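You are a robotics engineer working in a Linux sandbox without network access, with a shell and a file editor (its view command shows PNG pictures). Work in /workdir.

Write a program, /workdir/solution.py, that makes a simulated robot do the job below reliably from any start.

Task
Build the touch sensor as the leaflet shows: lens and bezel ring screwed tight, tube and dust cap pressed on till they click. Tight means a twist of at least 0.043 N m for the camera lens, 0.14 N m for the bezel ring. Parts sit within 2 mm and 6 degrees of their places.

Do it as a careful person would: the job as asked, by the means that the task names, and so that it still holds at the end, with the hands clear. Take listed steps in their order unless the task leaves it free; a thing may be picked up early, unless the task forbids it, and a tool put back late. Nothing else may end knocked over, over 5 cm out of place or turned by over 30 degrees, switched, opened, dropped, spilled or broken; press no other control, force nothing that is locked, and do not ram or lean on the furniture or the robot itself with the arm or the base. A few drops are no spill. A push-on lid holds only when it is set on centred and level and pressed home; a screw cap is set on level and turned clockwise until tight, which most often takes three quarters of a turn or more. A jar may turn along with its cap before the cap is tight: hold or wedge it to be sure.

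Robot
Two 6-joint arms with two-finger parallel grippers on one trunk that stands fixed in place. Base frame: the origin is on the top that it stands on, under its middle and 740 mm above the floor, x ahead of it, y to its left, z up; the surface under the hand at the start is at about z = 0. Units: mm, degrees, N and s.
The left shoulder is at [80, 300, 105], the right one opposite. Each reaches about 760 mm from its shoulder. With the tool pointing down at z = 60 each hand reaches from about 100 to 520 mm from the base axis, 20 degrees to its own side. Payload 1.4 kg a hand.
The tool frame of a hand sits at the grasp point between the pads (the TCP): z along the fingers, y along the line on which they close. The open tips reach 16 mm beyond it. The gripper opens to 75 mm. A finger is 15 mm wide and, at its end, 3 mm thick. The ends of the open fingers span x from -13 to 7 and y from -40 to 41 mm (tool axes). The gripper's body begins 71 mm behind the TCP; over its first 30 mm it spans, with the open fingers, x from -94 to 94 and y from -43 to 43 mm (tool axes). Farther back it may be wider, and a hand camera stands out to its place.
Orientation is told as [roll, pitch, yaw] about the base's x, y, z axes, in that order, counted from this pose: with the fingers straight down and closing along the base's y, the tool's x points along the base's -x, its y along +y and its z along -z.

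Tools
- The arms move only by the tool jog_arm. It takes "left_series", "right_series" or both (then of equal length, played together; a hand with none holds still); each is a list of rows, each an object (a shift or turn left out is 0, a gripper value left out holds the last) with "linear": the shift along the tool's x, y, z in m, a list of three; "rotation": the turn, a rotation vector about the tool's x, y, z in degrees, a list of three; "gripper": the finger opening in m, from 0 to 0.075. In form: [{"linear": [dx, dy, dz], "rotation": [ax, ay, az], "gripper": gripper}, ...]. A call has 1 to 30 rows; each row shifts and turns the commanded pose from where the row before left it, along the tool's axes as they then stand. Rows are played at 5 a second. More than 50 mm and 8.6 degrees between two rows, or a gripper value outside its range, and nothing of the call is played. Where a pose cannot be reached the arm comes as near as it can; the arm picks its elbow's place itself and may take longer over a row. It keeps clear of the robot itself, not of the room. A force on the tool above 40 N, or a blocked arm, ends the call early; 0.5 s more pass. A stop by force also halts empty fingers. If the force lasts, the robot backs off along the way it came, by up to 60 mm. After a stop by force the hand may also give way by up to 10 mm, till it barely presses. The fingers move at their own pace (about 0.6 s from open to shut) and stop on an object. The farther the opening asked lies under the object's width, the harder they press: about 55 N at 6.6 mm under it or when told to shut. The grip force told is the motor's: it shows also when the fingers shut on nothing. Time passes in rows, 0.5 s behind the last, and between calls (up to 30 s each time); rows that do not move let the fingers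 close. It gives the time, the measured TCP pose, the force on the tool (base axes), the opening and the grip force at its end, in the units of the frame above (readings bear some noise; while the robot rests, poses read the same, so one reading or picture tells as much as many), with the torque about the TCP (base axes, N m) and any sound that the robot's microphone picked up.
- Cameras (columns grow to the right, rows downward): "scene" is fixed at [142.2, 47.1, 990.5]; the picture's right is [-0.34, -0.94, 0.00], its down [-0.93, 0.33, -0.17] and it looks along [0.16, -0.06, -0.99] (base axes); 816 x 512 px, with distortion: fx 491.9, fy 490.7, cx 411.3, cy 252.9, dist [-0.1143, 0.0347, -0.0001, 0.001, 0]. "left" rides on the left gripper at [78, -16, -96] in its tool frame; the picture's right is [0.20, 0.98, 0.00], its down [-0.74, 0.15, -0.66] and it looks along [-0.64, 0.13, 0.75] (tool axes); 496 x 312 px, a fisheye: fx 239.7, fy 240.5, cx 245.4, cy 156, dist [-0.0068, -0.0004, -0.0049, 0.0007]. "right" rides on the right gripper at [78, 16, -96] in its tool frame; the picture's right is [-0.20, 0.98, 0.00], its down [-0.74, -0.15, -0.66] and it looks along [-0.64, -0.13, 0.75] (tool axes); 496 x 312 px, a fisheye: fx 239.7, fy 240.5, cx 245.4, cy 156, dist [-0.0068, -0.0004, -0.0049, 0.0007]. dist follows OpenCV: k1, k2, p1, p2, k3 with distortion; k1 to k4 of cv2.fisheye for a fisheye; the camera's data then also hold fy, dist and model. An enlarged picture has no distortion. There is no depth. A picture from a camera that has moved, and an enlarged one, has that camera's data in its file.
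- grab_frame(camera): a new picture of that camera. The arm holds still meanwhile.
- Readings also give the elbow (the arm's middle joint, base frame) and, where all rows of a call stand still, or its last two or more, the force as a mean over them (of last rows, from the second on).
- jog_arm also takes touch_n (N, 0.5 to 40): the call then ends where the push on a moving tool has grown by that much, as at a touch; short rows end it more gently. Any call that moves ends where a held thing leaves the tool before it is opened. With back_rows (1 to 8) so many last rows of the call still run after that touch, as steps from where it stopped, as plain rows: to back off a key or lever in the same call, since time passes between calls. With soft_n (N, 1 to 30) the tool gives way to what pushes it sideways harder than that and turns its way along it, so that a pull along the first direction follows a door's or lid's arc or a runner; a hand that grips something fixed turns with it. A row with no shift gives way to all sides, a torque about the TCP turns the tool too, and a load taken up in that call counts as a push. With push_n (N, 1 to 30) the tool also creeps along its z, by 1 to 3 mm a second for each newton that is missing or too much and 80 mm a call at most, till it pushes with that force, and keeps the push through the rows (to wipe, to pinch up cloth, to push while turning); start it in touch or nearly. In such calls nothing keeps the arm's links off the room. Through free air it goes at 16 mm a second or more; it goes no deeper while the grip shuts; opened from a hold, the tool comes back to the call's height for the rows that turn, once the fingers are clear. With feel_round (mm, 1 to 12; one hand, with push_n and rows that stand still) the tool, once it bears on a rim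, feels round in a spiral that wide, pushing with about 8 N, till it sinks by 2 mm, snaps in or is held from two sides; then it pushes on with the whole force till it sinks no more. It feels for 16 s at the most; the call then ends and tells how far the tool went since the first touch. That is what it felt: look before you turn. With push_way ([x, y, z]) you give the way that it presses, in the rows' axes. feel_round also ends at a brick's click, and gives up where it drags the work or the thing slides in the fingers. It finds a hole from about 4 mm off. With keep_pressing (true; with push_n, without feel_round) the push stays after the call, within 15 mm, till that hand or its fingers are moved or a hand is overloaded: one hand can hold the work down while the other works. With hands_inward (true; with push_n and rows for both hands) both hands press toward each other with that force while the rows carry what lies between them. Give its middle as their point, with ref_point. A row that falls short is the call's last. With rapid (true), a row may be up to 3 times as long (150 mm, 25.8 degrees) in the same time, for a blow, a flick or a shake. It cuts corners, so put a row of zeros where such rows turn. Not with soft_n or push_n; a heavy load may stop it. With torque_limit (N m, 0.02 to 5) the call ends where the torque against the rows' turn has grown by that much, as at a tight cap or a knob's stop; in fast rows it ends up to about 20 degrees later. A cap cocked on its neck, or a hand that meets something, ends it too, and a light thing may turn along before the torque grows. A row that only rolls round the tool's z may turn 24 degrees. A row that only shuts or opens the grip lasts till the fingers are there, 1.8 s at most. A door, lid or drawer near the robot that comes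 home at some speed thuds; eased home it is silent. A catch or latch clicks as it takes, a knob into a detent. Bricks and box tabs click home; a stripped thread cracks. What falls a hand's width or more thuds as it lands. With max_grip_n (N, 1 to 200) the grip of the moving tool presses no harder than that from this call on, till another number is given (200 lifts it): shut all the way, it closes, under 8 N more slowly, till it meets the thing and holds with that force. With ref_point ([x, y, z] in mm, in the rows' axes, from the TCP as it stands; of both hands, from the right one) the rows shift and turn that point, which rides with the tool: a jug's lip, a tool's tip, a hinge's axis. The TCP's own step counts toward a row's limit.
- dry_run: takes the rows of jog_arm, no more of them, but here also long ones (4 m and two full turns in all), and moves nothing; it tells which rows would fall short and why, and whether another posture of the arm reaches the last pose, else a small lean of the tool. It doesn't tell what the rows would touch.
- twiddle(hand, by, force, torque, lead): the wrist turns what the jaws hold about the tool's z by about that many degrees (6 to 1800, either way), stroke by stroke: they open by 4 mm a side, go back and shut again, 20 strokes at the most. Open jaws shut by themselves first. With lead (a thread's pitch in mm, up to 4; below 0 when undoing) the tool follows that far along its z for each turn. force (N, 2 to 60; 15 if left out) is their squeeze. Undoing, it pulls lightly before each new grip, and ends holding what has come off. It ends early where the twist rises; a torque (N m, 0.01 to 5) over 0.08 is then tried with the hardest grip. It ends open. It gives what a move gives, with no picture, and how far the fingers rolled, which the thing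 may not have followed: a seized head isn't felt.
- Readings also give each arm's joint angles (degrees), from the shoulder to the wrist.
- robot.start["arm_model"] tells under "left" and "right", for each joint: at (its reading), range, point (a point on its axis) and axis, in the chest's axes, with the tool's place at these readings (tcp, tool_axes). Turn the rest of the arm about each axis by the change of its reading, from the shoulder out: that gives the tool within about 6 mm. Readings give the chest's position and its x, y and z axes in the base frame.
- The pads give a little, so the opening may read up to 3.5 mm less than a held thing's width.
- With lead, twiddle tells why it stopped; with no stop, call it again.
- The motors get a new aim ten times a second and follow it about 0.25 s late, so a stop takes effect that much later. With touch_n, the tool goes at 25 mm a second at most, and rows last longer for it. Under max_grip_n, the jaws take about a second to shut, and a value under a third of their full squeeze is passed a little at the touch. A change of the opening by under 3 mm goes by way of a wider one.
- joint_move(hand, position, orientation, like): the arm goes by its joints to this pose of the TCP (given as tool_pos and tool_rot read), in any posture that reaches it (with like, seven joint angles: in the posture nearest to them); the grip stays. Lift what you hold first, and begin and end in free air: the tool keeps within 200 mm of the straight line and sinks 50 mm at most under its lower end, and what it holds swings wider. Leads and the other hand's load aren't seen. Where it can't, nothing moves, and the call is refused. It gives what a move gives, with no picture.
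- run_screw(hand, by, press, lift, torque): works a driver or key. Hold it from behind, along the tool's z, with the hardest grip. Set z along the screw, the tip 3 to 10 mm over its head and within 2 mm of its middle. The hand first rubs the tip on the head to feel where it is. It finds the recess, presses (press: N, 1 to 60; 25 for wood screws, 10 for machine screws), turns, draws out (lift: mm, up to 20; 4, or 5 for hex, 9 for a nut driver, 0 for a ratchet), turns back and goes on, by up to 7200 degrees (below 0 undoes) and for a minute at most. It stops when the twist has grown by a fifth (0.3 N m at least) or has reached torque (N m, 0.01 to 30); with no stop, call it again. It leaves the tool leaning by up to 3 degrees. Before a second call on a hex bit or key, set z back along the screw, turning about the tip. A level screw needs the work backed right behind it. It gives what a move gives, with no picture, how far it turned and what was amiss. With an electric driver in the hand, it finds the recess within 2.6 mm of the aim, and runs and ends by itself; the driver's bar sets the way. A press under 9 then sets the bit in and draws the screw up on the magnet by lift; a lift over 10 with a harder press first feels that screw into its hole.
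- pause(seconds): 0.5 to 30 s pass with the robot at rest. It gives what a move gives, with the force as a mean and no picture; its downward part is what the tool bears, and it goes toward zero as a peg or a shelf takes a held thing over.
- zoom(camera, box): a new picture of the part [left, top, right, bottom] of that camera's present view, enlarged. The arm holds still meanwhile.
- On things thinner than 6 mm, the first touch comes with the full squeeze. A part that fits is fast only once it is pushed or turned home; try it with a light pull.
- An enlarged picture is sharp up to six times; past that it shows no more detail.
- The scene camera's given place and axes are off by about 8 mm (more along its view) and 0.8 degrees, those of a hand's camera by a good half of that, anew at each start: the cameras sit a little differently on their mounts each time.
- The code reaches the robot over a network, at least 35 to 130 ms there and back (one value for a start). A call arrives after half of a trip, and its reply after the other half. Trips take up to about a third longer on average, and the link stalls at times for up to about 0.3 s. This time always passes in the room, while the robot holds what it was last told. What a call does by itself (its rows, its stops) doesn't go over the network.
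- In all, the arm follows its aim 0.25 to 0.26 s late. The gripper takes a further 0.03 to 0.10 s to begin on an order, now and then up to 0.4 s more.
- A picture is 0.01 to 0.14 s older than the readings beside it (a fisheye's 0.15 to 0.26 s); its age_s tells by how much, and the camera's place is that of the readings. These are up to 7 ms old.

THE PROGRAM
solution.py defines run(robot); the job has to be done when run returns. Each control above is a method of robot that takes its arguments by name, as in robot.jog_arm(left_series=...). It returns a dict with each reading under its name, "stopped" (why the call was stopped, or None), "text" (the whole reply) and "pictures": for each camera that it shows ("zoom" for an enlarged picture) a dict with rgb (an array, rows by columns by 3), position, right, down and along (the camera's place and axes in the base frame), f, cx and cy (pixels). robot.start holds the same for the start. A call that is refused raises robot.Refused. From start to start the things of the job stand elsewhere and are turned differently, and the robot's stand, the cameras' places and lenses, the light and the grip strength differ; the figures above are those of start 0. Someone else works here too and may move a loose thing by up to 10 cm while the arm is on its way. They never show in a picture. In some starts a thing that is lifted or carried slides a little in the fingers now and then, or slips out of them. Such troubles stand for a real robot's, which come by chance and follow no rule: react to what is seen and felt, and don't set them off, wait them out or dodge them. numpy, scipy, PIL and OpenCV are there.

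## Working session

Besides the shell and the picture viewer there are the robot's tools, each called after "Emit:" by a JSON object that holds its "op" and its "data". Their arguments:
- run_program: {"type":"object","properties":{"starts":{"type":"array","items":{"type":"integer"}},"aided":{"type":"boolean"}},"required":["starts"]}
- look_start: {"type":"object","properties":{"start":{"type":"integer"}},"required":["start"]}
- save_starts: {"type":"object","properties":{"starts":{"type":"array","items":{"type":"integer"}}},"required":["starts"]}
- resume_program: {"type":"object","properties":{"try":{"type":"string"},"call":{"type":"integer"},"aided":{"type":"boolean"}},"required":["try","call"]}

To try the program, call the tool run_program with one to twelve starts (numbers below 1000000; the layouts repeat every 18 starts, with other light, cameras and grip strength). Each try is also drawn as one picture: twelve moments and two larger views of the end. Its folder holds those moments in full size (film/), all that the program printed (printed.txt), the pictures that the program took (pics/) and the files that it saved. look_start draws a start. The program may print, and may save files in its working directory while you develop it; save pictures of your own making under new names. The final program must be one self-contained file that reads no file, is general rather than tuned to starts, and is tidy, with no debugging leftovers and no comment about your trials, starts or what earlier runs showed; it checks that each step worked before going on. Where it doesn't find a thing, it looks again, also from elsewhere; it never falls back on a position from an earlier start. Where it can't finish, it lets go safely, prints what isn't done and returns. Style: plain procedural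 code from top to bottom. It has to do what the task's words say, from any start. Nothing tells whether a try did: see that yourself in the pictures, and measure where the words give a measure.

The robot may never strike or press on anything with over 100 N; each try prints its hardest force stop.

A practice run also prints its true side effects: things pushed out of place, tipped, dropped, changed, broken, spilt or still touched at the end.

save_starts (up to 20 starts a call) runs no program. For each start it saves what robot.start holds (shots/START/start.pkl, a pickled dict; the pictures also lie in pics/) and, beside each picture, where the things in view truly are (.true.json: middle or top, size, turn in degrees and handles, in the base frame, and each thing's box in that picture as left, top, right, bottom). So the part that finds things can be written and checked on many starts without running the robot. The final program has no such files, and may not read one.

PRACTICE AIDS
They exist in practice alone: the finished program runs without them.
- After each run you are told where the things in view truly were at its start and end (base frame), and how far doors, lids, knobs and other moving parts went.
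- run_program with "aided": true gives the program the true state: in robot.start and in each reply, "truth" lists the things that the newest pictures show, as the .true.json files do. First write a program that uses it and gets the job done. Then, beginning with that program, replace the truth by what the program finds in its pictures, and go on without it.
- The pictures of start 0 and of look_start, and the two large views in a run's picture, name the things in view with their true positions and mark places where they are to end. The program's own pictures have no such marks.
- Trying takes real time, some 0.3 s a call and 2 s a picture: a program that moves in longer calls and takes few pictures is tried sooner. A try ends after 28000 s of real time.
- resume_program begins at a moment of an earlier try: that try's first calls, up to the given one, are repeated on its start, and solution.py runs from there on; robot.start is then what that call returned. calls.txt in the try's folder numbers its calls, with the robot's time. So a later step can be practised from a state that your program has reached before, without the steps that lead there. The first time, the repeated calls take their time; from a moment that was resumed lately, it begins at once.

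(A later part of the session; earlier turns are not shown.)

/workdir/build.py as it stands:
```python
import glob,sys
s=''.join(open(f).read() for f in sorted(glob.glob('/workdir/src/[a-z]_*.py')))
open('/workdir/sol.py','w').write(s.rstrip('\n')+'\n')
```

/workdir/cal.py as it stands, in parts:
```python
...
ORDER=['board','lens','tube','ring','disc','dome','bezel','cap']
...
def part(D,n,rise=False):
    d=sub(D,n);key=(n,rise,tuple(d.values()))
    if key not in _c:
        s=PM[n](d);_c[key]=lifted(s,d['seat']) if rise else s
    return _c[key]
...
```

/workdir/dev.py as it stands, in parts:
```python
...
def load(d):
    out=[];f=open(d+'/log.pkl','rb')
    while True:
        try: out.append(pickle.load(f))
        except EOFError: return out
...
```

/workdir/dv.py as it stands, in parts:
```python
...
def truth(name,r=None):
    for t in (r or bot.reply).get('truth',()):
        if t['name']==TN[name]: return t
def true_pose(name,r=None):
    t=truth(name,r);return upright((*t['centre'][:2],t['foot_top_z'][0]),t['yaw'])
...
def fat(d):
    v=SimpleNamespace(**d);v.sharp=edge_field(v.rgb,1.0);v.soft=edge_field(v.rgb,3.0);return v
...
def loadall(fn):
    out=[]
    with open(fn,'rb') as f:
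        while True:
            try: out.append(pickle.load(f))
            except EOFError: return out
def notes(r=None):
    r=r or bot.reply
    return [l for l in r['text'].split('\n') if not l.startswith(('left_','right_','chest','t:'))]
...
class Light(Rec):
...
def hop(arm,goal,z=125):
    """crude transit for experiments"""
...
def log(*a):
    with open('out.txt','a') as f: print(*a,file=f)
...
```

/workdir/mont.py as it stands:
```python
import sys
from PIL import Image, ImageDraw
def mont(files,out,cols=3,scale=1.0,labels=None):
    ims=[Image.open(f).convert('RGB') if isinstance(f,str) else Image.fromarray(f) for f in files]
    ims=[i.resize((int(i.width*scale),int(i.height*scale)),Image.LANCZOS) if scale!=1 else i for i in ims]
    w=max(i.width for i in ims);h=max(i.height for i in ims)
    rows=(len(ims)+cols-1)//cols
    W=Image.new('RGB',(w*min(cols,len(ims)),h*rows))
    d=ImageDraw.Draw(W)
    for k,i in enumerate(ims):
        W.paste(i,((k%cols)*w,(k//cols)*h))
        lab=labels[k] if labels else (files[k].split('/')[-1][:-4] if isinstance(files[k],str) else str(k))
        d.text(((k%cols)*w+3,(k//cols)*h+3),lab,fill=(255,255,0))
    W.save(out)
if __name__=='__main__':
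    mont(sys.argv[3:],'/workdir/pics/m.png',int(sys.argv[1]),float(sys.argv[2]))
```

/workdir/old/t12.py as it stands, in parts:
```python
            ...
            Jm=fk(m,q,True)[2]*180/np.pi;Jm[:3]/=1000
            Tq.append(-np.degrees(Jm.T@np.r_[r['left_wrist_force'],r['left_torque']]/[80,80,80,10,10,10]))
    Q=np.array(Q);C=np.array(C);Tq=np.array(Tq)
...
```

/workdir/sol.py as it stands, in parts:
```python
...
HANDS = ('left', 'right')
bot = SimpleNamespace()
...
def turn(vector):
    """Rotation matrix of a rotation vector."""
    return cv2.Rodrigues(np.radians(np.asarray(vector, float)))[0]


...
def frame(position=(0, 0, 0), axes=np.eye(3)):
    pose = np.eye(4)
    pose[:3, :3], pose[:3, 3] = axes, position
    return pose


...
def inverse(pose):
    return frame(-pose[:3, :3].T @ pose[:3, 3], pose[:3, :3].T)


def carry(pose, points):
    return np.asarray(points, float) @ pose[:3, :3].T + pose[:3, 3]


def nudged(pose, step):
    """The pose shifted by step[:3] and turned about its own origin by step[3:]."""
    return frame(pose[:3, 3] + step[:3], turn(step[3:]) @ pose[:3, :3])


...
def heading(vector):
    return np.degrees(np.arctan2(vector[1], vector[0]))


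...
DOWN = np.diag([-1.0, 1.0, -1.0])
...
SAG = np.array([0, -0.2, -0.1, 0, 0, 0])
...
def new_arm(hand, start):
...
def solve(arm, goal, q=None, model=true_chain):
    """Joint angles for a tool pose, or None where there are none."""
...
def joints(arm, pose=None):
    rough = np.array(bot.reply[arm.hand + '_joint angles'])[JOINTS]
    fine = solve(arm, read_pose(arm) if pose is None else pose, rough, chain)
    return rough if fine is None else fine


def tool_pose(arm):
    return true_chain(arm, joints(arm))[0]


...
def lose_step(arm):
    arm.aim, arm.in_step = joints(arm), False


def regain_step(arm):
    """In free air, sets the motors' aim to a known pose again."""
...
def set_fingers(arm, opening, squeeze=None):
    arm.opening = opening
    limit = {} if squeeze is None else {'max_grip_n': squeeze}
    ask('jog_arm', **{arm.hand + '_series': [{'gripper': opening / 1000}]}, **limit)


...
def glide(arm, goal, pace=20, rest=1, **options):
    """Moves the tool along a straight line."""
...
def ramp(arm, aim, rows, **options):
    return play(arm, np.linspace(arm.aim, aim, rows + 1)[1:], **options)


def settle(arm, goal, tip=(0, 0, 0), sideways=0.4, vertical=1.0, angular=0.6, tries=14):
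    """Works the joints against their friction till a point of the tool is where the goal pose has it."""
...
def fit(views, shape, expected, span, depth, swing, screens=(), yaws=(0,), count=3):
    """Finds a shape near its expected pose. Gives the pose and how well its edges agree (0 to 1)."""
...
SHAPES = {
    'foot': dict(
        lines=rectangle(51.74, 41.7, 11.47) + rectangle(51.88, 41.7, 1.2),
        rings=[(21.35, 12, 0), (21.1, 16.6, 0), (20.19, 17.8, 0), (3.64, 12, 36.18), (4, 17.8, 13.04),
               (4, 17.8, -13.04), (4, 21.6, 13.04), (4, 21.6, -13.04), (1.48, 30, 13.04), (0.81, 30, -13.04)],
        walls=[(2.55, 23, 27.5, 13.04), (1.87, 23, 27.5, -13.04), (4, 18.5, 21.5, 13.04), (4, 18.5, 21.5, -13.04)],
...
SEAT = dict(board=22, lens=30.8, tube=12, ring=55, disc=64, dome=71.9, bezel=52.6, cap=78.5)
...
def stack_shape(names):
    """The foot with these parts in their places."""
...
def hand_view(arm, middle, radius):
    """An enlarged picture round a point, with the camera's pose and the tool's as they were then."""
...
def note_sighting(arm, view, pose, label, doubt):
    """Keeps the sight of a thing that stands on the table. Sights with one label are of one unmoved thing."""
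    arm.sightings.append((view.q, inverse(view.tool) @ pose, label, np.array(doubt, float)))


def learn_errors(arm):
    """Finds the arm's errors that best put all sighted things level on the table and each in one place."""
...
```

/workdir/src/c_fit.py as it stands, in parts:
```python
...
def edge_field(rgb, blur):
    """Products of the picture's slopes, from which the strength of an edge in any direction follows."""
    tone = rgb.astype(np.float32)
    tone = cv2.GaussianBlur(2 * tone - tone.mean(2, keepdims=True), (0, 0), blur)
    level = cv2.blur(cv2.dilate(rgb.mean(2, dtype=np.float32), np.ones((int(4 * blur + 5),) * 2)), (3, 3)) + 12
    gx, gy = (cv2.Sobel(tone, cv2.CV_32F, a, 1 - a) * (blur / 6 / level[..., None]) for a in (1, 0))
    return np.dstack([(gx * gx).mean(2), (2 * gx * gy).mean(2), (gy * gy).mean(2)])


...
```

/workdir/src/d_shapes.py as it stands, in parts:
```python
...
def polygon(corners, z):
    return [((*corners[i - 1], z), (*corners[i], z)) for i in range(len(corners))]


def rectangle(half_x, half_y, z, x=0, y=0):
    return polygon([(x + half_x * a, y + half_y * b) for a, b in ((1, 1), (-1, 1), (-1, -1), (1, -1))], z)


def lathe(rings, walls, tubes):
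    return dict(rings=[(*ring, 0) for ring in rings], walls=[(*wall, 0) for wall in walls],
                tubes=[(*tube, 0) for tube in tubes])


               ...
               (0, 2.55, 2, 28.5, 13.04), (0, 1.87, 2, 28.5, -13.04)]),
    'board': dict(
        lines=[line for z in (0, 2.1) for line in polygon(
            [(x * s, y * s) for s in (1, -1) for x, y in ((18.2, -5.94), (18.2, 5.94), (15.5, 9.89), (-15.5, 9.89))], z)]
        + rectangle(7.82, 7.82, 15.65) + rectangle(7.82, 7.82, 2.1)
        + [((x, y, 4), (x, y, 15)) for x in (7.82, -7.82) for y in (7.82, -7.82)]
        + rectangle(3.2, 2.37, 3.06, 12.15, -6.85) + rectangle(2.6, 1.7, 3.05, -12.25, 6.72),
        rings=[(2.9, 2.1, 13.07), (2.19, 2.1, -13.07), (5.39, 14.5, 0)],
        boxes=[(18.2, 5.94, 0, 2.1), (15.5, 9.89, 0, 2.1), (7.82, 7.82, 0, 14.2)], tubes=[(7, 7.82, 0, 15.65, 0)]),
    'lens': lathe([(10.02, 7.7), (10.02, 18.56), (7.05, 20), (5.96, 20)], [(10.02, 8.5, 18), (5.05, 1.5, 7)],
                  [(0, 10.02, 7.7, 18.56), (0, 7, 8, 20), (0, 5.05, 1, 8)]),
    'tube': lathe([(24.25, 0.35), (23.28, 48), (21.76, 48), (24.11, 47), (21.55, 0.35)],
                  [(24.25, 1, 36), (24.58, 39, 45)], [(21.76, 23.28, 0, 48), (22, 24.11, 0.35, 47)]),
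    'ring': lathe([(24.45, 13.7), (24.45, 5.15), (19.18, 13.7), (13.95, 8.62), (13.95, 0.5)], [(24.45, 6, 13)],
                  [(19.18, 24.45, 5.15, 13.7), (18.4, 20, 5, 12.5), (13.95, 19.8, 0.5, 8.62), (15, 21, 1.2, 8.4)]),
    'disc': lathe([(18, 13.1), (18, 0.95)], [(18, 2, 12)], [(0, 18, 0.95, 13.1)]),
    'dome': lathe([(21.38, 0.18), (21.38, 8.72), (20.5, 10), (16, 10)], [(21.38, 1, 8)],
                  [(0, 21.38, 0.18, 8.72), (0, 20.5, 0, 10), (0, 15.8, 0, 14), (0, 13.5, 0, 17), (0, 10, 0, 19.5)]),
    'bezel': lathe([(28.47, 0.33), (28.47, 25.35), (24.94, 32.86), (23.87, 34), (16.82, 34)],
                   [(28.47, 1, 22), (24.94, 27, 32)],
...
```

View /workdir/pics/m.png

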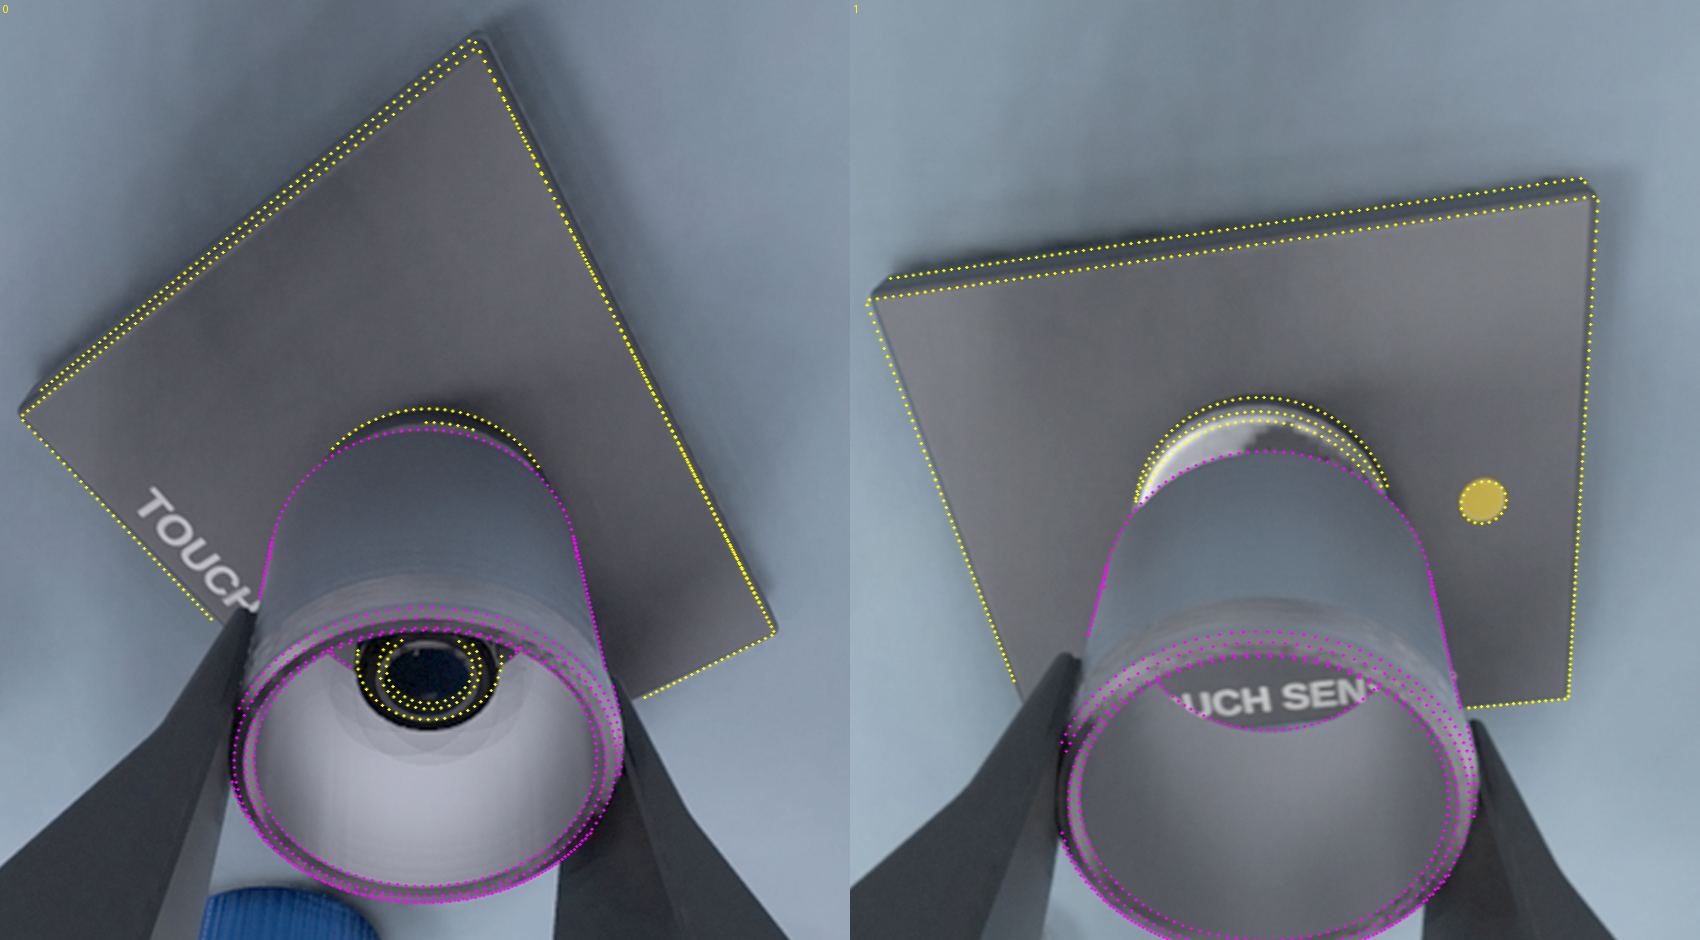

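```bash
cd /workdir; cat > c5.py <<'E'
from cal import *
import collections,sys,dv
D=pickle.load(open('calall3.pkl','rb'))[0]
for n in ['foot']+ORDER: SHAPES[n]=part(D,n)
FULL=dict(SHAPES['foot'])
def tr(d,name):
    t,f=[[x for x in d['truth'] if x['name']==TN[n]] for n in (name,'foot')]
    if t and f:
        t,f=t[0],f[0];return turn([0,0,-f['yaw']])@np.r_[(np.array(t['centre'])-f['centre'])[:2],0]+(0,0,t['centre'][2])
C=[]
for r in ('011_start12','011_start1','011_start4'):
    L=loadall(f'runs/{r}/views.pkl')
    C+=[(r,a,b) for a,b in zip(L,L[1:]) if a['tag'] in('low1','set1','again1','mid1') and tr(a,a['name']) is not None and not(r=='011_start4' and a['name']=='lens')]
def field(k):
    def f(rgb,blur):
        tone=rgb.astype(np.float32);m=tone.mean(2,keepdims=True)
        tone=cv2.GaussianBlur(m+k*(tone-m),(0,0),blur)
        level=cv2.blur(cv2.dilate(rgb.mean(2,dtype=np.float32),np.ones((int(4*blur+5),)*2)),(3,3))+12
        gx,gy=(cv2.Sobel(tone,cv2.CV_32F,a,1-a)*(blur/6/level[...,None]) for a in (1,0))
        return np.dstack([(gx*gx).mean(2),(2*gx*gy).mean(2),(gy*gy).mean(2)])
    return f
def ev(k,bottom,swing=1.5,reaches=None):
    SHAPES['foot']=FULL if bottom else dict(FULL,lines=FULL['lines'][:4]);R=collections.defaultdict(list);T=collections.defaultdict(list)
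    for r,a,b in C:
        n=a['name'];done=[m for m in a['done'] if not(r=='011_start4' and m in('board','lens'))]
        dv.edge_field=field(k);v1,v2=fat(a['view']),fat(b['view']);f=a['foot']@frame((0,0,-1.8));st=stack_shape(done)
        p,a1=fit([v1],SHAPES[n],a['pose'],3,3,3,[v1.fingers,(st,f)],count=1)
        f,a2=fit([v2,v1],st,f,3,3,swing,[v1.fingers,(SHAPES[n],p)],count=2)
        e=carry(inverse(f)@p,(0,0,HEIGHT[n]/2))-tr(a,n);eye=carry(inverse(f),v1.pose[:3,3]);e=turn([0,0,-heading(eye)])@e
        R[n].append([*e,a1,a2]);T[r,a['hand'],n].append(f[:2,2]*57.3)
    res=np.vstack([np.array(x)[:,:3]-np.mean(x,0)[:3] for x in R.values()]);tl=np.vstack([np.array(x)-np.mean(x,0) for x in T.values() if len(x)>1])
    print(k,bottom,'sd',res.std(0),'max',abs(res).max(0),'tilt sd',tl.std(0),'|',' '.join(f"{n[:4]}{np.mean(R[n],0)[:3].round(1)}" for n in ORDER),flush=True)
if __name__=='__main__':
    for k in eval(sys.argv[1]):
        for b in (1,0): ev(k,b)
E
python3 c5.py '(2,3)' & python3 c5.py '(4.5,7)'; wait
```

```text
4.5 1 sd [0.61 0.54 0.75] max [1.84 1.51 2.46] tilt sd [0.3  0.46] | boar[ 0.1 -0.5  0.7] lens[-0.7  0.1 -1. ] tube[1.2 0.5 1.7] ring[ 0.1  0.  -0.5] disc[-0.1  0.1 -1.1] dome[-0.2 -0.1  0.1] beze[0.7 0.3 0.3] cap[ 0.6 -0.4  0.1]
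2 1 sd [0.61 0.54 0.73] max [1.87 1.57 2.05] tilt sd [0.25 0.41] | boar[ 0.1 -0.4  0.6] lens[-0.7  0.1 -1. ] tube[1.2 0.5 1.6] ring[ 0.2  0.  -0.4] disc[-0.2  0.1 -1.3] dome[-0.2 -0.   0.1] beze[0.7 0.4 0.4] cap[ 0.9 -0.9  0.3]
4.5 0 sd [0.63 0.56 0.74] max [1.68 1.58 2.62] tilt sd [0.25 0.37] | boar[ 0.4 -0.5  1. ] lens[-0.6  0.  -0.7] tube[1.3 0.5 1.8] ring[ 0.1 -0.  -0.4] disc[-0.1  0.1 -1.1] dome[-0.3 -0.2 -0.1] beze[ 0.7  0.2 -0.1] cap[ 0.4 -0.3  0.1]
2 0 sd [0.63 0.57 0.82] max [1.63 1.64 2.46] tilt sd [0.31 0.37] | boar[ 0.5 -0.6  1.3] lens[-0.7  0.1 -0.9] tube[1.4 0.4 1.8] ring[ 0.1 -0.1 -0.4] disc[-0.1  0.1 -1.3] dome[-0.4  0.  -0.1] beze[0.6 0.4 0.1] cap[ 0.5 -0.3  0.2]
7 1 sd [0.64 0.54 0.62] max [1.78 1.41 2.35] tilt sd [0.3  0.45] | boar[-0.1 -0.4  0.4] lens[-0.6  0.1 -0.9] tube[1.1 0.5 1.5] ring[ 0.   0.1 -0.5] disc[-0.   0.1 -1. ] dome[-0.2 -0.1  0.2] beze[0.8 0.3 0.3] cap[ 0.6 -0.4  0.1]
3 1 sd [0.62 0.53 0.78] max [1.93 1.61 2.39] tilt sd [0.27 0.43] | boar[ 0.1 -0.5  0.7] lens[-0.7  0.1 -1. ] tube[1.2 0.4 1.6] ring[ 0.1  0.  -0.4] disc[-0.1  0.1 -1.2] dome[-0.2 -0.1  0.2] beze[0.7 0.4 0.4] cap[ 0.6 -0.4  0.2]
3 0 sd [0.58 0.57 0.76] max [1.61 1.69 2.36] tilt sd [0.27 0.34] | boar[ 0.5 -0.5  1.3] lens[-0.6  0.1 -0.8] tube[1.4 0.4 1.9] ring[ 0.2 -0.1 -0.4] disc[-0.1  0.1 -1.2] dome[-0.3 -0.  -0.1] beze[ 0.6  0.3 -0.1] cap[ 0.5 -0.3  0.1]
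7 0 sd [0.67 0.52 0.62] max [1.8  1.36 1.83] tilt sd [0.22 0.4 ] | boar[ 0.2 -0.5  0.7] lens[-0.5 -0.  -0.6] tube[1.2 0.6 1.5] ring[ 0.   0.  -0.4] disc[-0.   0.1 -1. ] dome[-0.3 -0.2 -0. ] beze[ 0.7  0.2 -0.1] cap[ 0.5 -0.3  0.1]
```

```bash
cd /workdir; sed -i 's/fit(\[v2,v1\],st/fit([v2],st/' c5.py; python3 c5.py '(3,)'; python3 - <<'E'
from c5 import *
print(' '.join(f"{a['name'][:2]}{a['tag'][0]}:{np.linalg.norm(a['view']['pose'][:3,3]-b['view']['pose'][:3,3]):.1f}" for r,a,b in C))
E
python3 - <<'E'
s=open('/workdir/src/d_shapes.py').read()
a=s.index("    'board': dict(");b=s.index("    'bezel': lathe(")
new='''    'board': dict(
        lines=[line for z in (0, 2.15) for line in polygon(
            [(x * s, y * s) for s in (1, -1) for x, y in ((18.25, -6), (18.25, 6), (15.55, 10), (-15.55, 10))], z)]
        + rectangle(7.3, 7.94, 15.5) + rectangle(7.4, 7.85, 2.15)
        + [((x, y, 8), (x, y, 15)) for x in (7.3, -7.3) for y in (7.94, -7.94)]
        + rectangle(3.05, 2.3, 3.14, 12.06, -6.93) + rectangle(2.76, 1.77, 3, -12.27, 6.74),
        rings=[(2.95, 2.15, 13.09), (2.24, 2.15, -13.09), (5.34, 14.42, 0)],
        boxes=[(18.25, 6, 0, 2.15), (15.55, 10, 0, 2.15), (7.3, 7.85, 0, 14.1)], tubes=[(6.6, 7.3, 0, 15.5, 0)]),
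    'lens': lathe([(10.03, 7.7), (10.03, 18.57), (7.02, 20), (5.96, 20)], [(10.03, 8.5, 18), (5.04, 1.5, 7)],
                  [(0, 10.03, 7.7, 18.57), (0, 7, 8, 20), (0, 5.04, 1, 8)]),
    'tube': lathe([(24.4, 0.6), (23.5, 48), (22.2, 48), (24.3, 47.15), (21.25, 47), (21.25, 0.6)],
                  [(24.4, 1, 36), (24.77, 39, 45)], [(22.2, 23.5, 0, 48), (21.25, 24.3, 0.6, 47)]),
    'ring': lathe([(24.47, 13.75), (24.47, 5.3), (19.17, 13.75), (13.98, 8.75), (13.98, 0.55)], [(24.47, 6, 13)],
                  [(19.17, 24.47, 5.3, 13.75), (18.4, 20, 5, 12.5), (13.98, 19.8, 0.55, 8.75), (15, 21, 1.2, 8.4)]),
    'disc': lathe([(17.92, 13.1), (17.92, 1.05)], [(17.92, 2, 12)], [(0, 17.92, 1.05, 13.1)]),
    'dome': lathe([(21.39, 0.15), (21.39, 8.72), (20.5, 10), (15.96, 10)], [(21.39, 1, 8)],
                  [(0, 21.39, 0.15, 8.72), (0, 20.5, 0, 10), (0, 15.8, 0, 14), (0, 13.5, 0, 17), (0, 10, 0, 19.5)]),
'''
open('/workdir/src/d_shapes.py','w').write(s[:a]+new+s[b:])
s=open('/workdir/src/c_fit.py').read()
open('/workdir/src/c_fit.py','w').write(s.replace("2 * tone - tone.mean(2, keepdims=True)","3 * tone - 2 * tone.mean(2, keepdims=True)"))
E
python3 build.py
```

```text
3 1 sd [0.55 0.61 0.81] max [1.13 1.57 2.33] tilt sd [0.28 0.35] | boar[ 0.1 -0.5  0.8] lens[-0.5 -0.   0.3] tube[1.1 0.4 1.7] ring[ 0.3 -0.1 -0.2] disc[-0.3  0.1 -1.3] dome[-0.6 -0.3 -0.2] beze[ 0.3  0.4 -0.3] cap[ 0.6 -0.3  0.1]
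3 0 sd [0.63 0.75 0.74] max [1.79 1.65 2.01] tilt sd [0.21 0.25] | boar[ 0.6 -0.3  1.1] lens[-0.9  0.1 -1.1] tube[1.5 0.3 2. ] ring[ 0.6  0.1 -0.1] disc[-0.3  0.1 -1.2] dome[-0.6 -0.3 -0.1] beze[ 0.2  0.3 -0.4] cap[ 0.5 -0.3  0.1]
bol:0.1 bos:0.0 boa:0.0 bos:0.1 lel:0.0 les:0.0 tum:0.1 tum:0.1 tul:0.1 tus:0.1 ril:0.1 ris:0.1 dil:0.1 dis:0.1 dol:0.1 dos:0.2 bem:0.2 bel:0.2 bes:0.1 cal:0.1 cas:0.1 bol:0.1 bos:0.1 boa:0.0 bos:0.1 lel:0.1 les:0.3 tum:0.1 tum:0.1 tul:0.0 tus:0.0 ril:0.2 ris:0.0 ria:0.1 ris:0.1 ria:0.1 ris:0.0 dil:0.1 dis:0.1 dol:0.1 dos:0.0 bol:0.1 bos:0.1 boa:0.0 bos:0.1 boa:0.0 bos:0.3 tum:0.1 tum:0.1 tul:0.1 tus:0.0 ril:0.1 ris:0.0 ria:0.0 ris:0.2 dil:0.0 dis:0.1 dia:0.0 dis:0.0 dia:0.0 dis:0.0 dol:0.2 dos:0.1
```

```bash
cd /workdir; grep -n -E 'twiddle' runs/011_start12/calls.txt | cut -c1-150; head -3 runs/011_start12/calls.txt | cut -c1-200
cat > ex3.py <<'E'
from dv import *
def restore(robot,run):
    robot.start.setdefault('arm_model',pickle.load(open('/workdir/shots/12/start.pkl','rb'))['arm_model'])
    s0=pickle.load(open('/workdir/shots/12/start.pkl','rb'))
    bot.robot=Light(robot);bot.reply=s0;bot.arms={h:new_arm(h,s0) for h in HANDS};bot.reply=robot.start
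    robot.start.setdefault('pictures',{}).update(s0['pictures'])
    for d in loadall(f'/workdir/runs/{run}/views.pkl'):
        if d['tag'].startswith('cal'):
            arm=bot.arms[d['hand']];v=fat(d['view']);arm.mount=inverse(v.tool)@v.pose
            p,_=fit([v],SHAPES['foot'],d['pose']@frame((0,0,-1.8)),3,3,2,[v.fingers]);note_sighting(arm,v,p,'foot',[1,1,1,.4,.4,.4])
    for arm in bot.arms.values(): learn_errors(arm);lose_step(arm)
E
cat > solution.py <<'E'
import sys; sys.path.insert(0,'/workdir')
from ex3 import *
def run(robot):
    restore(robot,'011_start12');arm=bot.arms['left']
    name='lens' if robot.start['t']<600 else 'bezel';done=ORDER[:ORDER.index(name)+1];tipz=dict(lens=11,bezel=12)[name]
    set_fingers(arm,75 if name=='bezel' else 40);glide(arm,nudged(tool_pose(arm),np.array([0,0,30.,0,0,0])),pace=10);regain_step(arm)
    foot=true_pose('foot');az=heading(foot[:3,3]-arm.base)
    def see(span):
        v=hand_view(arm,carry(foot,(0,0,30)),72+span);f,ag=fit([v],stack_shape(done),foot,span,span,1.5,[v.fingers],yaws=(-3,3));log('foot',f[:3,3],ag);return f
    def goal(tw,dz=0): return frame(carry(foot,(0,0,SEAT[name]+tipz+16+dz)),foot[:3,:3]@turn([0,0,az+tw-heading(foot[:3,0])])@DOWN)
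    def st(tag):
        r=bot.reply;t=truth(name);f=truth('foot');lag=arm.aim-joints(arm)
        log(tag,r['t'],'yaw',round(heading(tool_pose(arm)[:3,1])-90,1),t and (t['yaw'],t['centre'][2]),f and (f['yaw'],f['centre'][:2]),'lag',lag,'Tz',r['left_torque'][2],'F',r['left_wrist_force'],r['left_gripper_force'],(r['stopped'] or '')[:60],[l for l in notes() if 'heard' in l])
    hop(arm,goal(90,30),z=0);foot=see(25)
    for F,lim in ((10,.06),(10,None),(20,None),(40,None),(200,None)) if name=='lens' else ((15,.2),(10,None),(20,None),(40,None)):
        glide(arm,goal(90,0),pace=10);foot=see(6);settle(arm,goal(90),(0,0,12),.7,1.5,1,8)
        set_fingers(arm,0,F);st(f'== grip {F}')
        if lim:
            glide(arm,goal(0),torque_limit=lim);st('a')
            if arm.in_step: glide(arm,goal(-90),torque_limit=lim);st('b')
        else:
            tw=90
            for k in range(7):
                tw-=(1.5,1.5,1.5,2,2,3,4)[k];q=solve(arm,goal(tw),joints(arm));ramp(arm,q+SAG,3);st('s')
        set_fingers(arm,75 if name=='bezel' else 34,200);regain_step(arm);glide(arm,goal(0,3));st('open')
E
```

```text
198:198 397.1 s twiddle
199:199 452.5 s twiddle
200:200 491.5 s twiddle
201:201 527.1 s twiddle
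530:530 1073.4 s twiddle
531:531 1109.7 s twiddle
532:532 1146.0 s twiddle
533:533 1176.9 s twiddle
1 0.8 s joint_move
2 3.8 s jog_arm
3 4.7 s jog_arm
```

Emit:
{"op": "resume_program", "data": {"try": "011_start12", "call": 200, "aided": true}}

```text
start 12: the program ran to its end; ended at 514 s after 71 calls; force stops 0; side effects: none; picture: runs/012_start12/film.png
truly, at the start (base frame, mm): sensor foot middle [124.0, 81.0, 15.0], turned 42.0 degrees; camera board middle [419.0, -112.0, 8.0], turned 166.0 degrees; light ring middle [380.0, 112.0, 7.0], turned -52.0 degrees; acrylic disc middle [342.0, -208.0, 7.0], turned 57.0 degrees; gel dome middle [252.0, -220.0, 11.0], turned -44.0 degrees; camera lens middle [309.0, 179.0, 10.0], turned 31.0 degrees; sensor tube middle [252.0, 70.0, 24.0], turned -166.0 degrees; bezel ring middle [150.0, -57.0, 17.0], turned 121.0 degrees; dust cap middle [267.0, -30.0, 11.0], turned 166.0 degrees; lens holder middle [255.0, 205.0, 6.0], turned -90.0 degrees; first sensor tote middle [560.0, 460.0, 38.0], turned -90.0 degrees; second sensor tote middle [560.0, -460.0, 38.0], turned -90.0 degrees; leaflet middle [589.0, -73.0, 133.0], turned -83.0 degrees
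truly, at the end (base frame, mm): sensor foot middle [124.0, 82.0, 15.0], turned -29.0 degrees; camera board middle [124.0, 83.0, 30.0], turned -29.0 degrees; light ring middle [380.0, 112.0, 7.0], turned -52.0 degrees; acrylic disc middle [342.0, -208.0, 7.0], turned 57.0 degrees; gel dome middle [252.0, -220.0, 11.0], turned -44.0 degrees; camera lens middle [75.0, -45.0, 10.0], turned -92.0 degrees; sensor tube middle [252.0, 70.0, 24.0], turned -166.0 degrees; bezel ring middle [150.0, -57.0, 17.0], turned 121.0 degrees; dust cap middle [267.0, -30.0, 11.0], turned 166.0 degrees; lens holder middle [255.0, 205.0, 6.0], turned -90.0 degrees; second sensor tote middle [560.0, -460.0, 38.0], turned -90.0 degrees
```

```bash
cd /workdir; ls; ls runs; cat runs/012_start12/out.txt | tail -60; tail -30 runs/012_start12/calls.txt
```

```text
__pycache__
ba.py
build.py
bundle.py
c1.py
c2.py
c3.py
c4.py
c5.py
cal.py
calall.pkl
calall2.pkl
calall3.pkl
calfoot.pkl
calpairs.pkl
dev.py
dv.py
ex.py
ex2.py
ex3.py
footD.pkl
kin.py
lay.py
models.py
mont.py
old
pics
plot.py
runs
shots
sol.py
solution.py
src
start0
t10.py
t2.py
t7.py
v1.py
v2.py
v3.py
v4.py
v5.py
v6.py
vis.py
z4.pkl
002_start0
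003_start0
004_start0
005_start0
005_start18
006_start0
006_start16
006_start6
006_start9
007_start0
007_start3
008_start12
008_start6
008_start8
008_start9
009_start12
009_start6
009_start8
010_start1
010_start12
010_start4
011_start1
011_start12
011_start24
011_start4
012_start12
foot [131.09  90.48   2.08] 0.5298038303844625
foot [130.32  88.92   1.78] 0.5155668353626514
== grip 10 409.1 yaw 16.5 (-92.0, 10.0) (-29.0, [124.0, 82.0]) lag [-0.13 -0.44 -0.88 -0.14 -0.51  0.52] Tz 0.0 F [-1.3, 0.6, -1.4] 27.9  []
a 413.9 yaw -73.3 (-92.0, 10.0) (-29.0, [124.0, 82.0]) lag [ 0.23  0.78 -1.06 -0.14  0.08 -0.94] Tz 0.06 F [0.2, 1.6, -0.3] 28.3  []
b 418.7 yaw -163.4 (-92.0, 10.0) (-29.0, [124.0, 82.0]) lag [ 0.46 -0.74  0.95  0.26 -0.21 -0.66] Tz 0.03 F [0.9, -1.2, 1.1] 28.0  []
open 424.5 yaw -73.5 (-92.0, 10.0) (-29.0, [124.0, 82.0]) lag [-0.25  0.45 -0.98  0.65 -0.14  0.54] Tz 0.01 F [-1.2, 1.3, -1.1] 0.1  []
foot [130.34  89.48   2.07] 0.5120492647960623
== grip 10 436.5 yaw 16.4 (-92.0, 10.0) (-29.0, [124.0, 82.0]) lag [-0.27 -0.1  -0.02  0.6   0.43 -0.19] Tz 0.03 F [-0.1, -1.1, -0.6] 29.0  []
s 437.6 yaw 15.5 (-92.0, 10.0) (-29.0, [124.0, 82.0]) lag [ 0.16  0.17 -0.4  -0.05  0.06 -0.54] Tz 0.03 F [-0.9, -0.2, -0.1] 29.0  []
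s 438.9 yaw 14.1 (-92.0, 10.0) (-29.0, [124.0, 82.0]) lag [ 0.1   0.45 -0.67 -0.03  0.05 -0.7 ] Tz 0.01 F [-0.2, 0.7, -0.2] 28.8  []
s 440.1 yaw 12.5 (-92.0, 10.0) (-29.0, [124.0, 82.0]) lag [ 0.17  0.66 -0.9  -0.03  0.12 -0.54] Tz 0.0 F [-0.4, 1.4, 0.4] 29.6  []
s 441.3 yaw 11.0 (-92.0, 10.0) (-29.0, [124.0, 82.0]) lag [ 0.22  0.71 -1.14 -0.14  0.08 -0.97] Tz 0.02 F [-0.4, 0.9, -0.8] 28.9  []
s 442.5 yaw 9.2 (-92.0, 10.0) (-29.0, [124.0, 82.0]) lag [ 0.21  0.99 -1.29 -0.13 -0.   -1.2 ] Tz 0.04 F [0.4, 2.8, -0.1] 28.8  []
s 443.6 yaw 6.1 (-92.0, 10.0) (-29.0, [124.0, 82.0]) lag [ 0.41  0.85 -1.36 -0.17  0.05 -0.88] Tz 0.01 F [-0.9, 1.7, -0.3] 29.2  []
s 444.8 yaw 2.3 (-92.0, 10.0) (-29.0, [124.0, 82.0]) lag [ 0.4   0.79 -1.3  -0.21  0.08 -1.09] Tz 0.02 F [-0.8, 1.9, -0.7] 29.2  []
open 449.6 yaw -73.4 (-92.0, 10.0) (-29.0, [124.0, 82.0]) lag [ 0.57  0.67 -1.09  0.49  0.44 -0.5 ] Tz 0.07 F [-0.8, 2.0, -0.7] 0.0  []
foot [130.66  89.28   2.02] 0.5245587955048654
== grip 20 458.8 yaw 16.3 (-92.0, 10.0) (-29.0, [124.0, 82.0]) lag [-0.38  0.7   0.44  0.14  0.48  0.04] Tz -0.03 F [0.1, -0.6, 1.1] 29.8  []
s 460.0 yaw 15.7 (-92.0, 10.0) (-29.0, [124.0, 82.0]) lag [ 0.03  0.02 -0.43  0.    0.08 -0.78] Tz 0.02 F [-0.2, 0.5, -1.1] 29.9  []
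s 461.2 yaw 14.1 (-92.0, 10.0) (-29.0, [124.0, 82.0]) lag [ 0.15  0.25 -0.61 -0.04  0.06 -0.56] Tz 0.01 F [0.3, 0.7, -0.6] 29.6  []
s 462.4 yaw 12.8 (-92.0, 10.0) (-29.0, [124.0, 82.0]) lag [ 0.19  0.55 -0.87 -0.07  0.14 -0.73] Tz -0.01 F [-0.1, 0.6, 0.4] 29.5  []
s 463.5 yaw 10.9 (-92.0, 10.0) (-29.0, [124.0, 82.0]) lag [ 0.27  0.8  -1.12 -0.08  0.12 -0.74] Tz 0.01 F [-0.9, 0.6, -0.5] 29.4  []
s 464.7 yaw 8.8 (-92.0, 10.0) (-29.0, [124.0, 82.0]) lag [ 0.3   0.69 -1.38 -0.06  0.16 -0.7 ] Tz 0.0 F [-0.8, 1.6, -0.3] 29.4  []
s 465.9 yaw 6.4 (-92.0, 10.0) (-29.0, [124.0, 82.0]) lag [ 0.28  0.79 -1.21 -0.13  0.1  -1.24] Tz 0.02 F [0.0, 0.6, -1.4] 29.4  []
s 467.1 yaw 2.3 (-92.0, 10.0) (-29.0, [124.0, 82.0]) lag [ 0.22  0.89 -1.19 -0.18  0.11 -1.21] Tz 0.04 F [-2.4, 2.0, -0.6] 29.9  []
open 471.9 yaw -73.2 (-92.0, 10.0) (-29.0, [124.0, 82.0]) lag [ 0.49  0.94 -1.28  0.47  0.58 -0.78] Tz 0.02 F [-0.1, 2.2, -1.0] 0.1  []
foot [130.07  89.15   1.76] 0.5141095537150974
== grip 40 479.6 yaw 16.2 (-92.0, 10.0) (-29.0, [124.0, 82.0]) lag [ 0.22  0.53  0.62 -0.58 -0.36  0.49] Tz -0.03 F [0.2, -0.9, 1.4] 19.4  []
s 480.9 yaw 15.8 (-92.0, 10.0) (-29.0, [124.0, 82.0]) lag [ 0.12  0.06 -0.42  0.04  0.17 -0.79] Tz 0.04 F [-0.7, 0.9, -0.7] 18.9  []
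s 482.1 yaw 14.3 (-92.0, 10.0) (-29.0, [124.0, 82.0]) lag [ 0.17  0.2  -0.59  0.09  0.16 -0.75] Tz 0.03 F [0.5, 1.1, -1.2] 18.9  []
s 483.3 yaw 12.9 (-92.0, 10.0) (-29.0, [124.0, 82.0]) lag [ 0.2   0.53 -0.85  0.05  0.15 -0.82] Tz -0.01 F [0.2, -0.1, -1.1] 18.8  []
s 484.4 yaw 10.8 (-92.0, 10.0) (-29.0, [124.0, 82.0]) lag [ 0.44  0.86 -1.14  0.05  0.25 -0.49] Tz 0.03 F [-1.2, 2.0, -1.0] 19.3  []
s 485.6 yaw 9.1 (-92.0, 10.0) (-29.0, [124.0, 82.0]) lag [ 0.4   0.79 -1.11 -0.04  0.29 -0.82] Tz 0.02 F [-0.8, 0.8, -0.9] 19.2  []
s 486.9 yaw 6.4 (-92.0, 10.0) (-29.0, [124.0, 82.0]) lag [ 0.46  1.14 -1.43 -0.08  0.16 -1.07] Tz 0.06 F [-0.9, 1.4, -0.7] 19.7  []
s 488.1 yaw 2.5 (-92.0, 10.0) (-29.0, [124.0, 82.0]) lag [ 0.44  1.18 -1.45 -0.15  0.23 -1.19] Tz 0.02 F [-0.9, 2.7, -0.6] 19.2  []
open 493.0 yaw -73.2 (-92.0, 10.0) (-29.0, [124.0, 82.0]) lag [ 0.4   0.99 -1.1   0.28  0.54 -0.87] Tz 0.02 F [-0.4, 2.5, -1.3] 0.1  []
foot [130.2   89.74   1.61] 0.5220136479829426
== grip 200 500.4 yaw 16.8 (-92.0, 10.0) (-29.0, [124.0, 82.0]) lag [-0.32  1.    0.42 -0.36  0.39 -0.01] Tz -0.01 F [0.0, 0.0, 0.5] 39.1  []
s 501.6 yaw 15.7 (-92.0, 10.0) (-29.0, [124.0, 82.0]) lag [ 0.19  0.59 -0.7   0.18  0.15 -0.64] Tz 0.05 F [-0.1, 0.1, -0.4] 38.9  []
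s 502.7 yaw 14.3 (-92.0, 10.0) (-29.0, [124.0, 82.0]) lag [ 0.09  0.8  -0.86  0.16  0.15 -0.84] Tz 0.03 F [-0.3, 0.7, -0.8] 39.4  []
s 503.9 yaw 12.9 (-92.0, 10.0) (-29.0, [124.0, 82.0]) lag [ 0.13  1.02 -1.12  0.13  0.1  -0.89] Tz 0.01 F [-1.0, 1.4, -0.1] 39.3  []
s 505.1 yaw 11.0 (-92.0, 10.0) (-29.0, [124.0, 82.0]) lag [ 0.29  0.89 -1.27  0.05  0.16 -0.82] Tz 0.03 F [-1.0, 0.8, -0.5] 39.1  []
s 506.3 yaw 9.1 (-92.0, 10.0) (-29.0, [124.0, 82.0]) lag [ 0.33  1.15 -1.58  0.09  0.13 -0.88] Tz 0.0 F [-0.6, 2.2, -1.2] 39.3  []
s 507.5 yaw 6.5 (-92.0, 10.0) (-29.0, [124.0, 82.0]) lag [ 0.45  1.24 -1.49  0.06  0.17 -1.18] Tz 0.0 F [-0.6, 1.4, -1.3] 39.5  []
s 508.8 yaw 2.1 (-92.0, 10.0) (-29.0, [124.0, 82.0]) lag [ 0.63  0.93 -1.44 -0.01  0.18 -0.59] Tz 0.04 F [-0.2, 2.1, 0.3] 39.1  []
open 513.6 yaw -73.3 (-92.0, 10.0) (-29.0, [124.0, 82.0]) lag [ 0.4   1.23 -1.51  0.4   0.61 -0.78] Tz 0.03 F [-0.9, 2.5, -1.0] 0.1  []
242 465.9 s jog_arm
243 467.1 s jog_arm
244 468.1 s jog_arm
245 471.9 s jog_arm
246 476.7 s jog_arm
247 476.8 s zoom
248 478.0 s jog_arm
249 479.6 s jog_arm
250 480.9 s jog_arm
251 482.1 s jog_arm
252 483.3 s jog_arm
253 484.4 s jog_arm
254 485.6 s jog_arm
255 486.9 s jog_arm
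256 488.1 s jog_arm
257 489.2 s jog_arm
258 493.0 s jog_arm
259 497.9 s jog_arm
260 497.9 s zoom
261 499.4 s jog_arm
262 500.4 s jog_arm
263 501.6 s jog_arm
264 502.7 s jog_arm
265 503.9 s jog_arm
266 505.1 s jog_arm
267 506.3 s jog_arm
268 507.5 s jog_arm
269 508.8 s jog_arm
270 509.8 s jog_arm
271 513.6 s jog_arm
```

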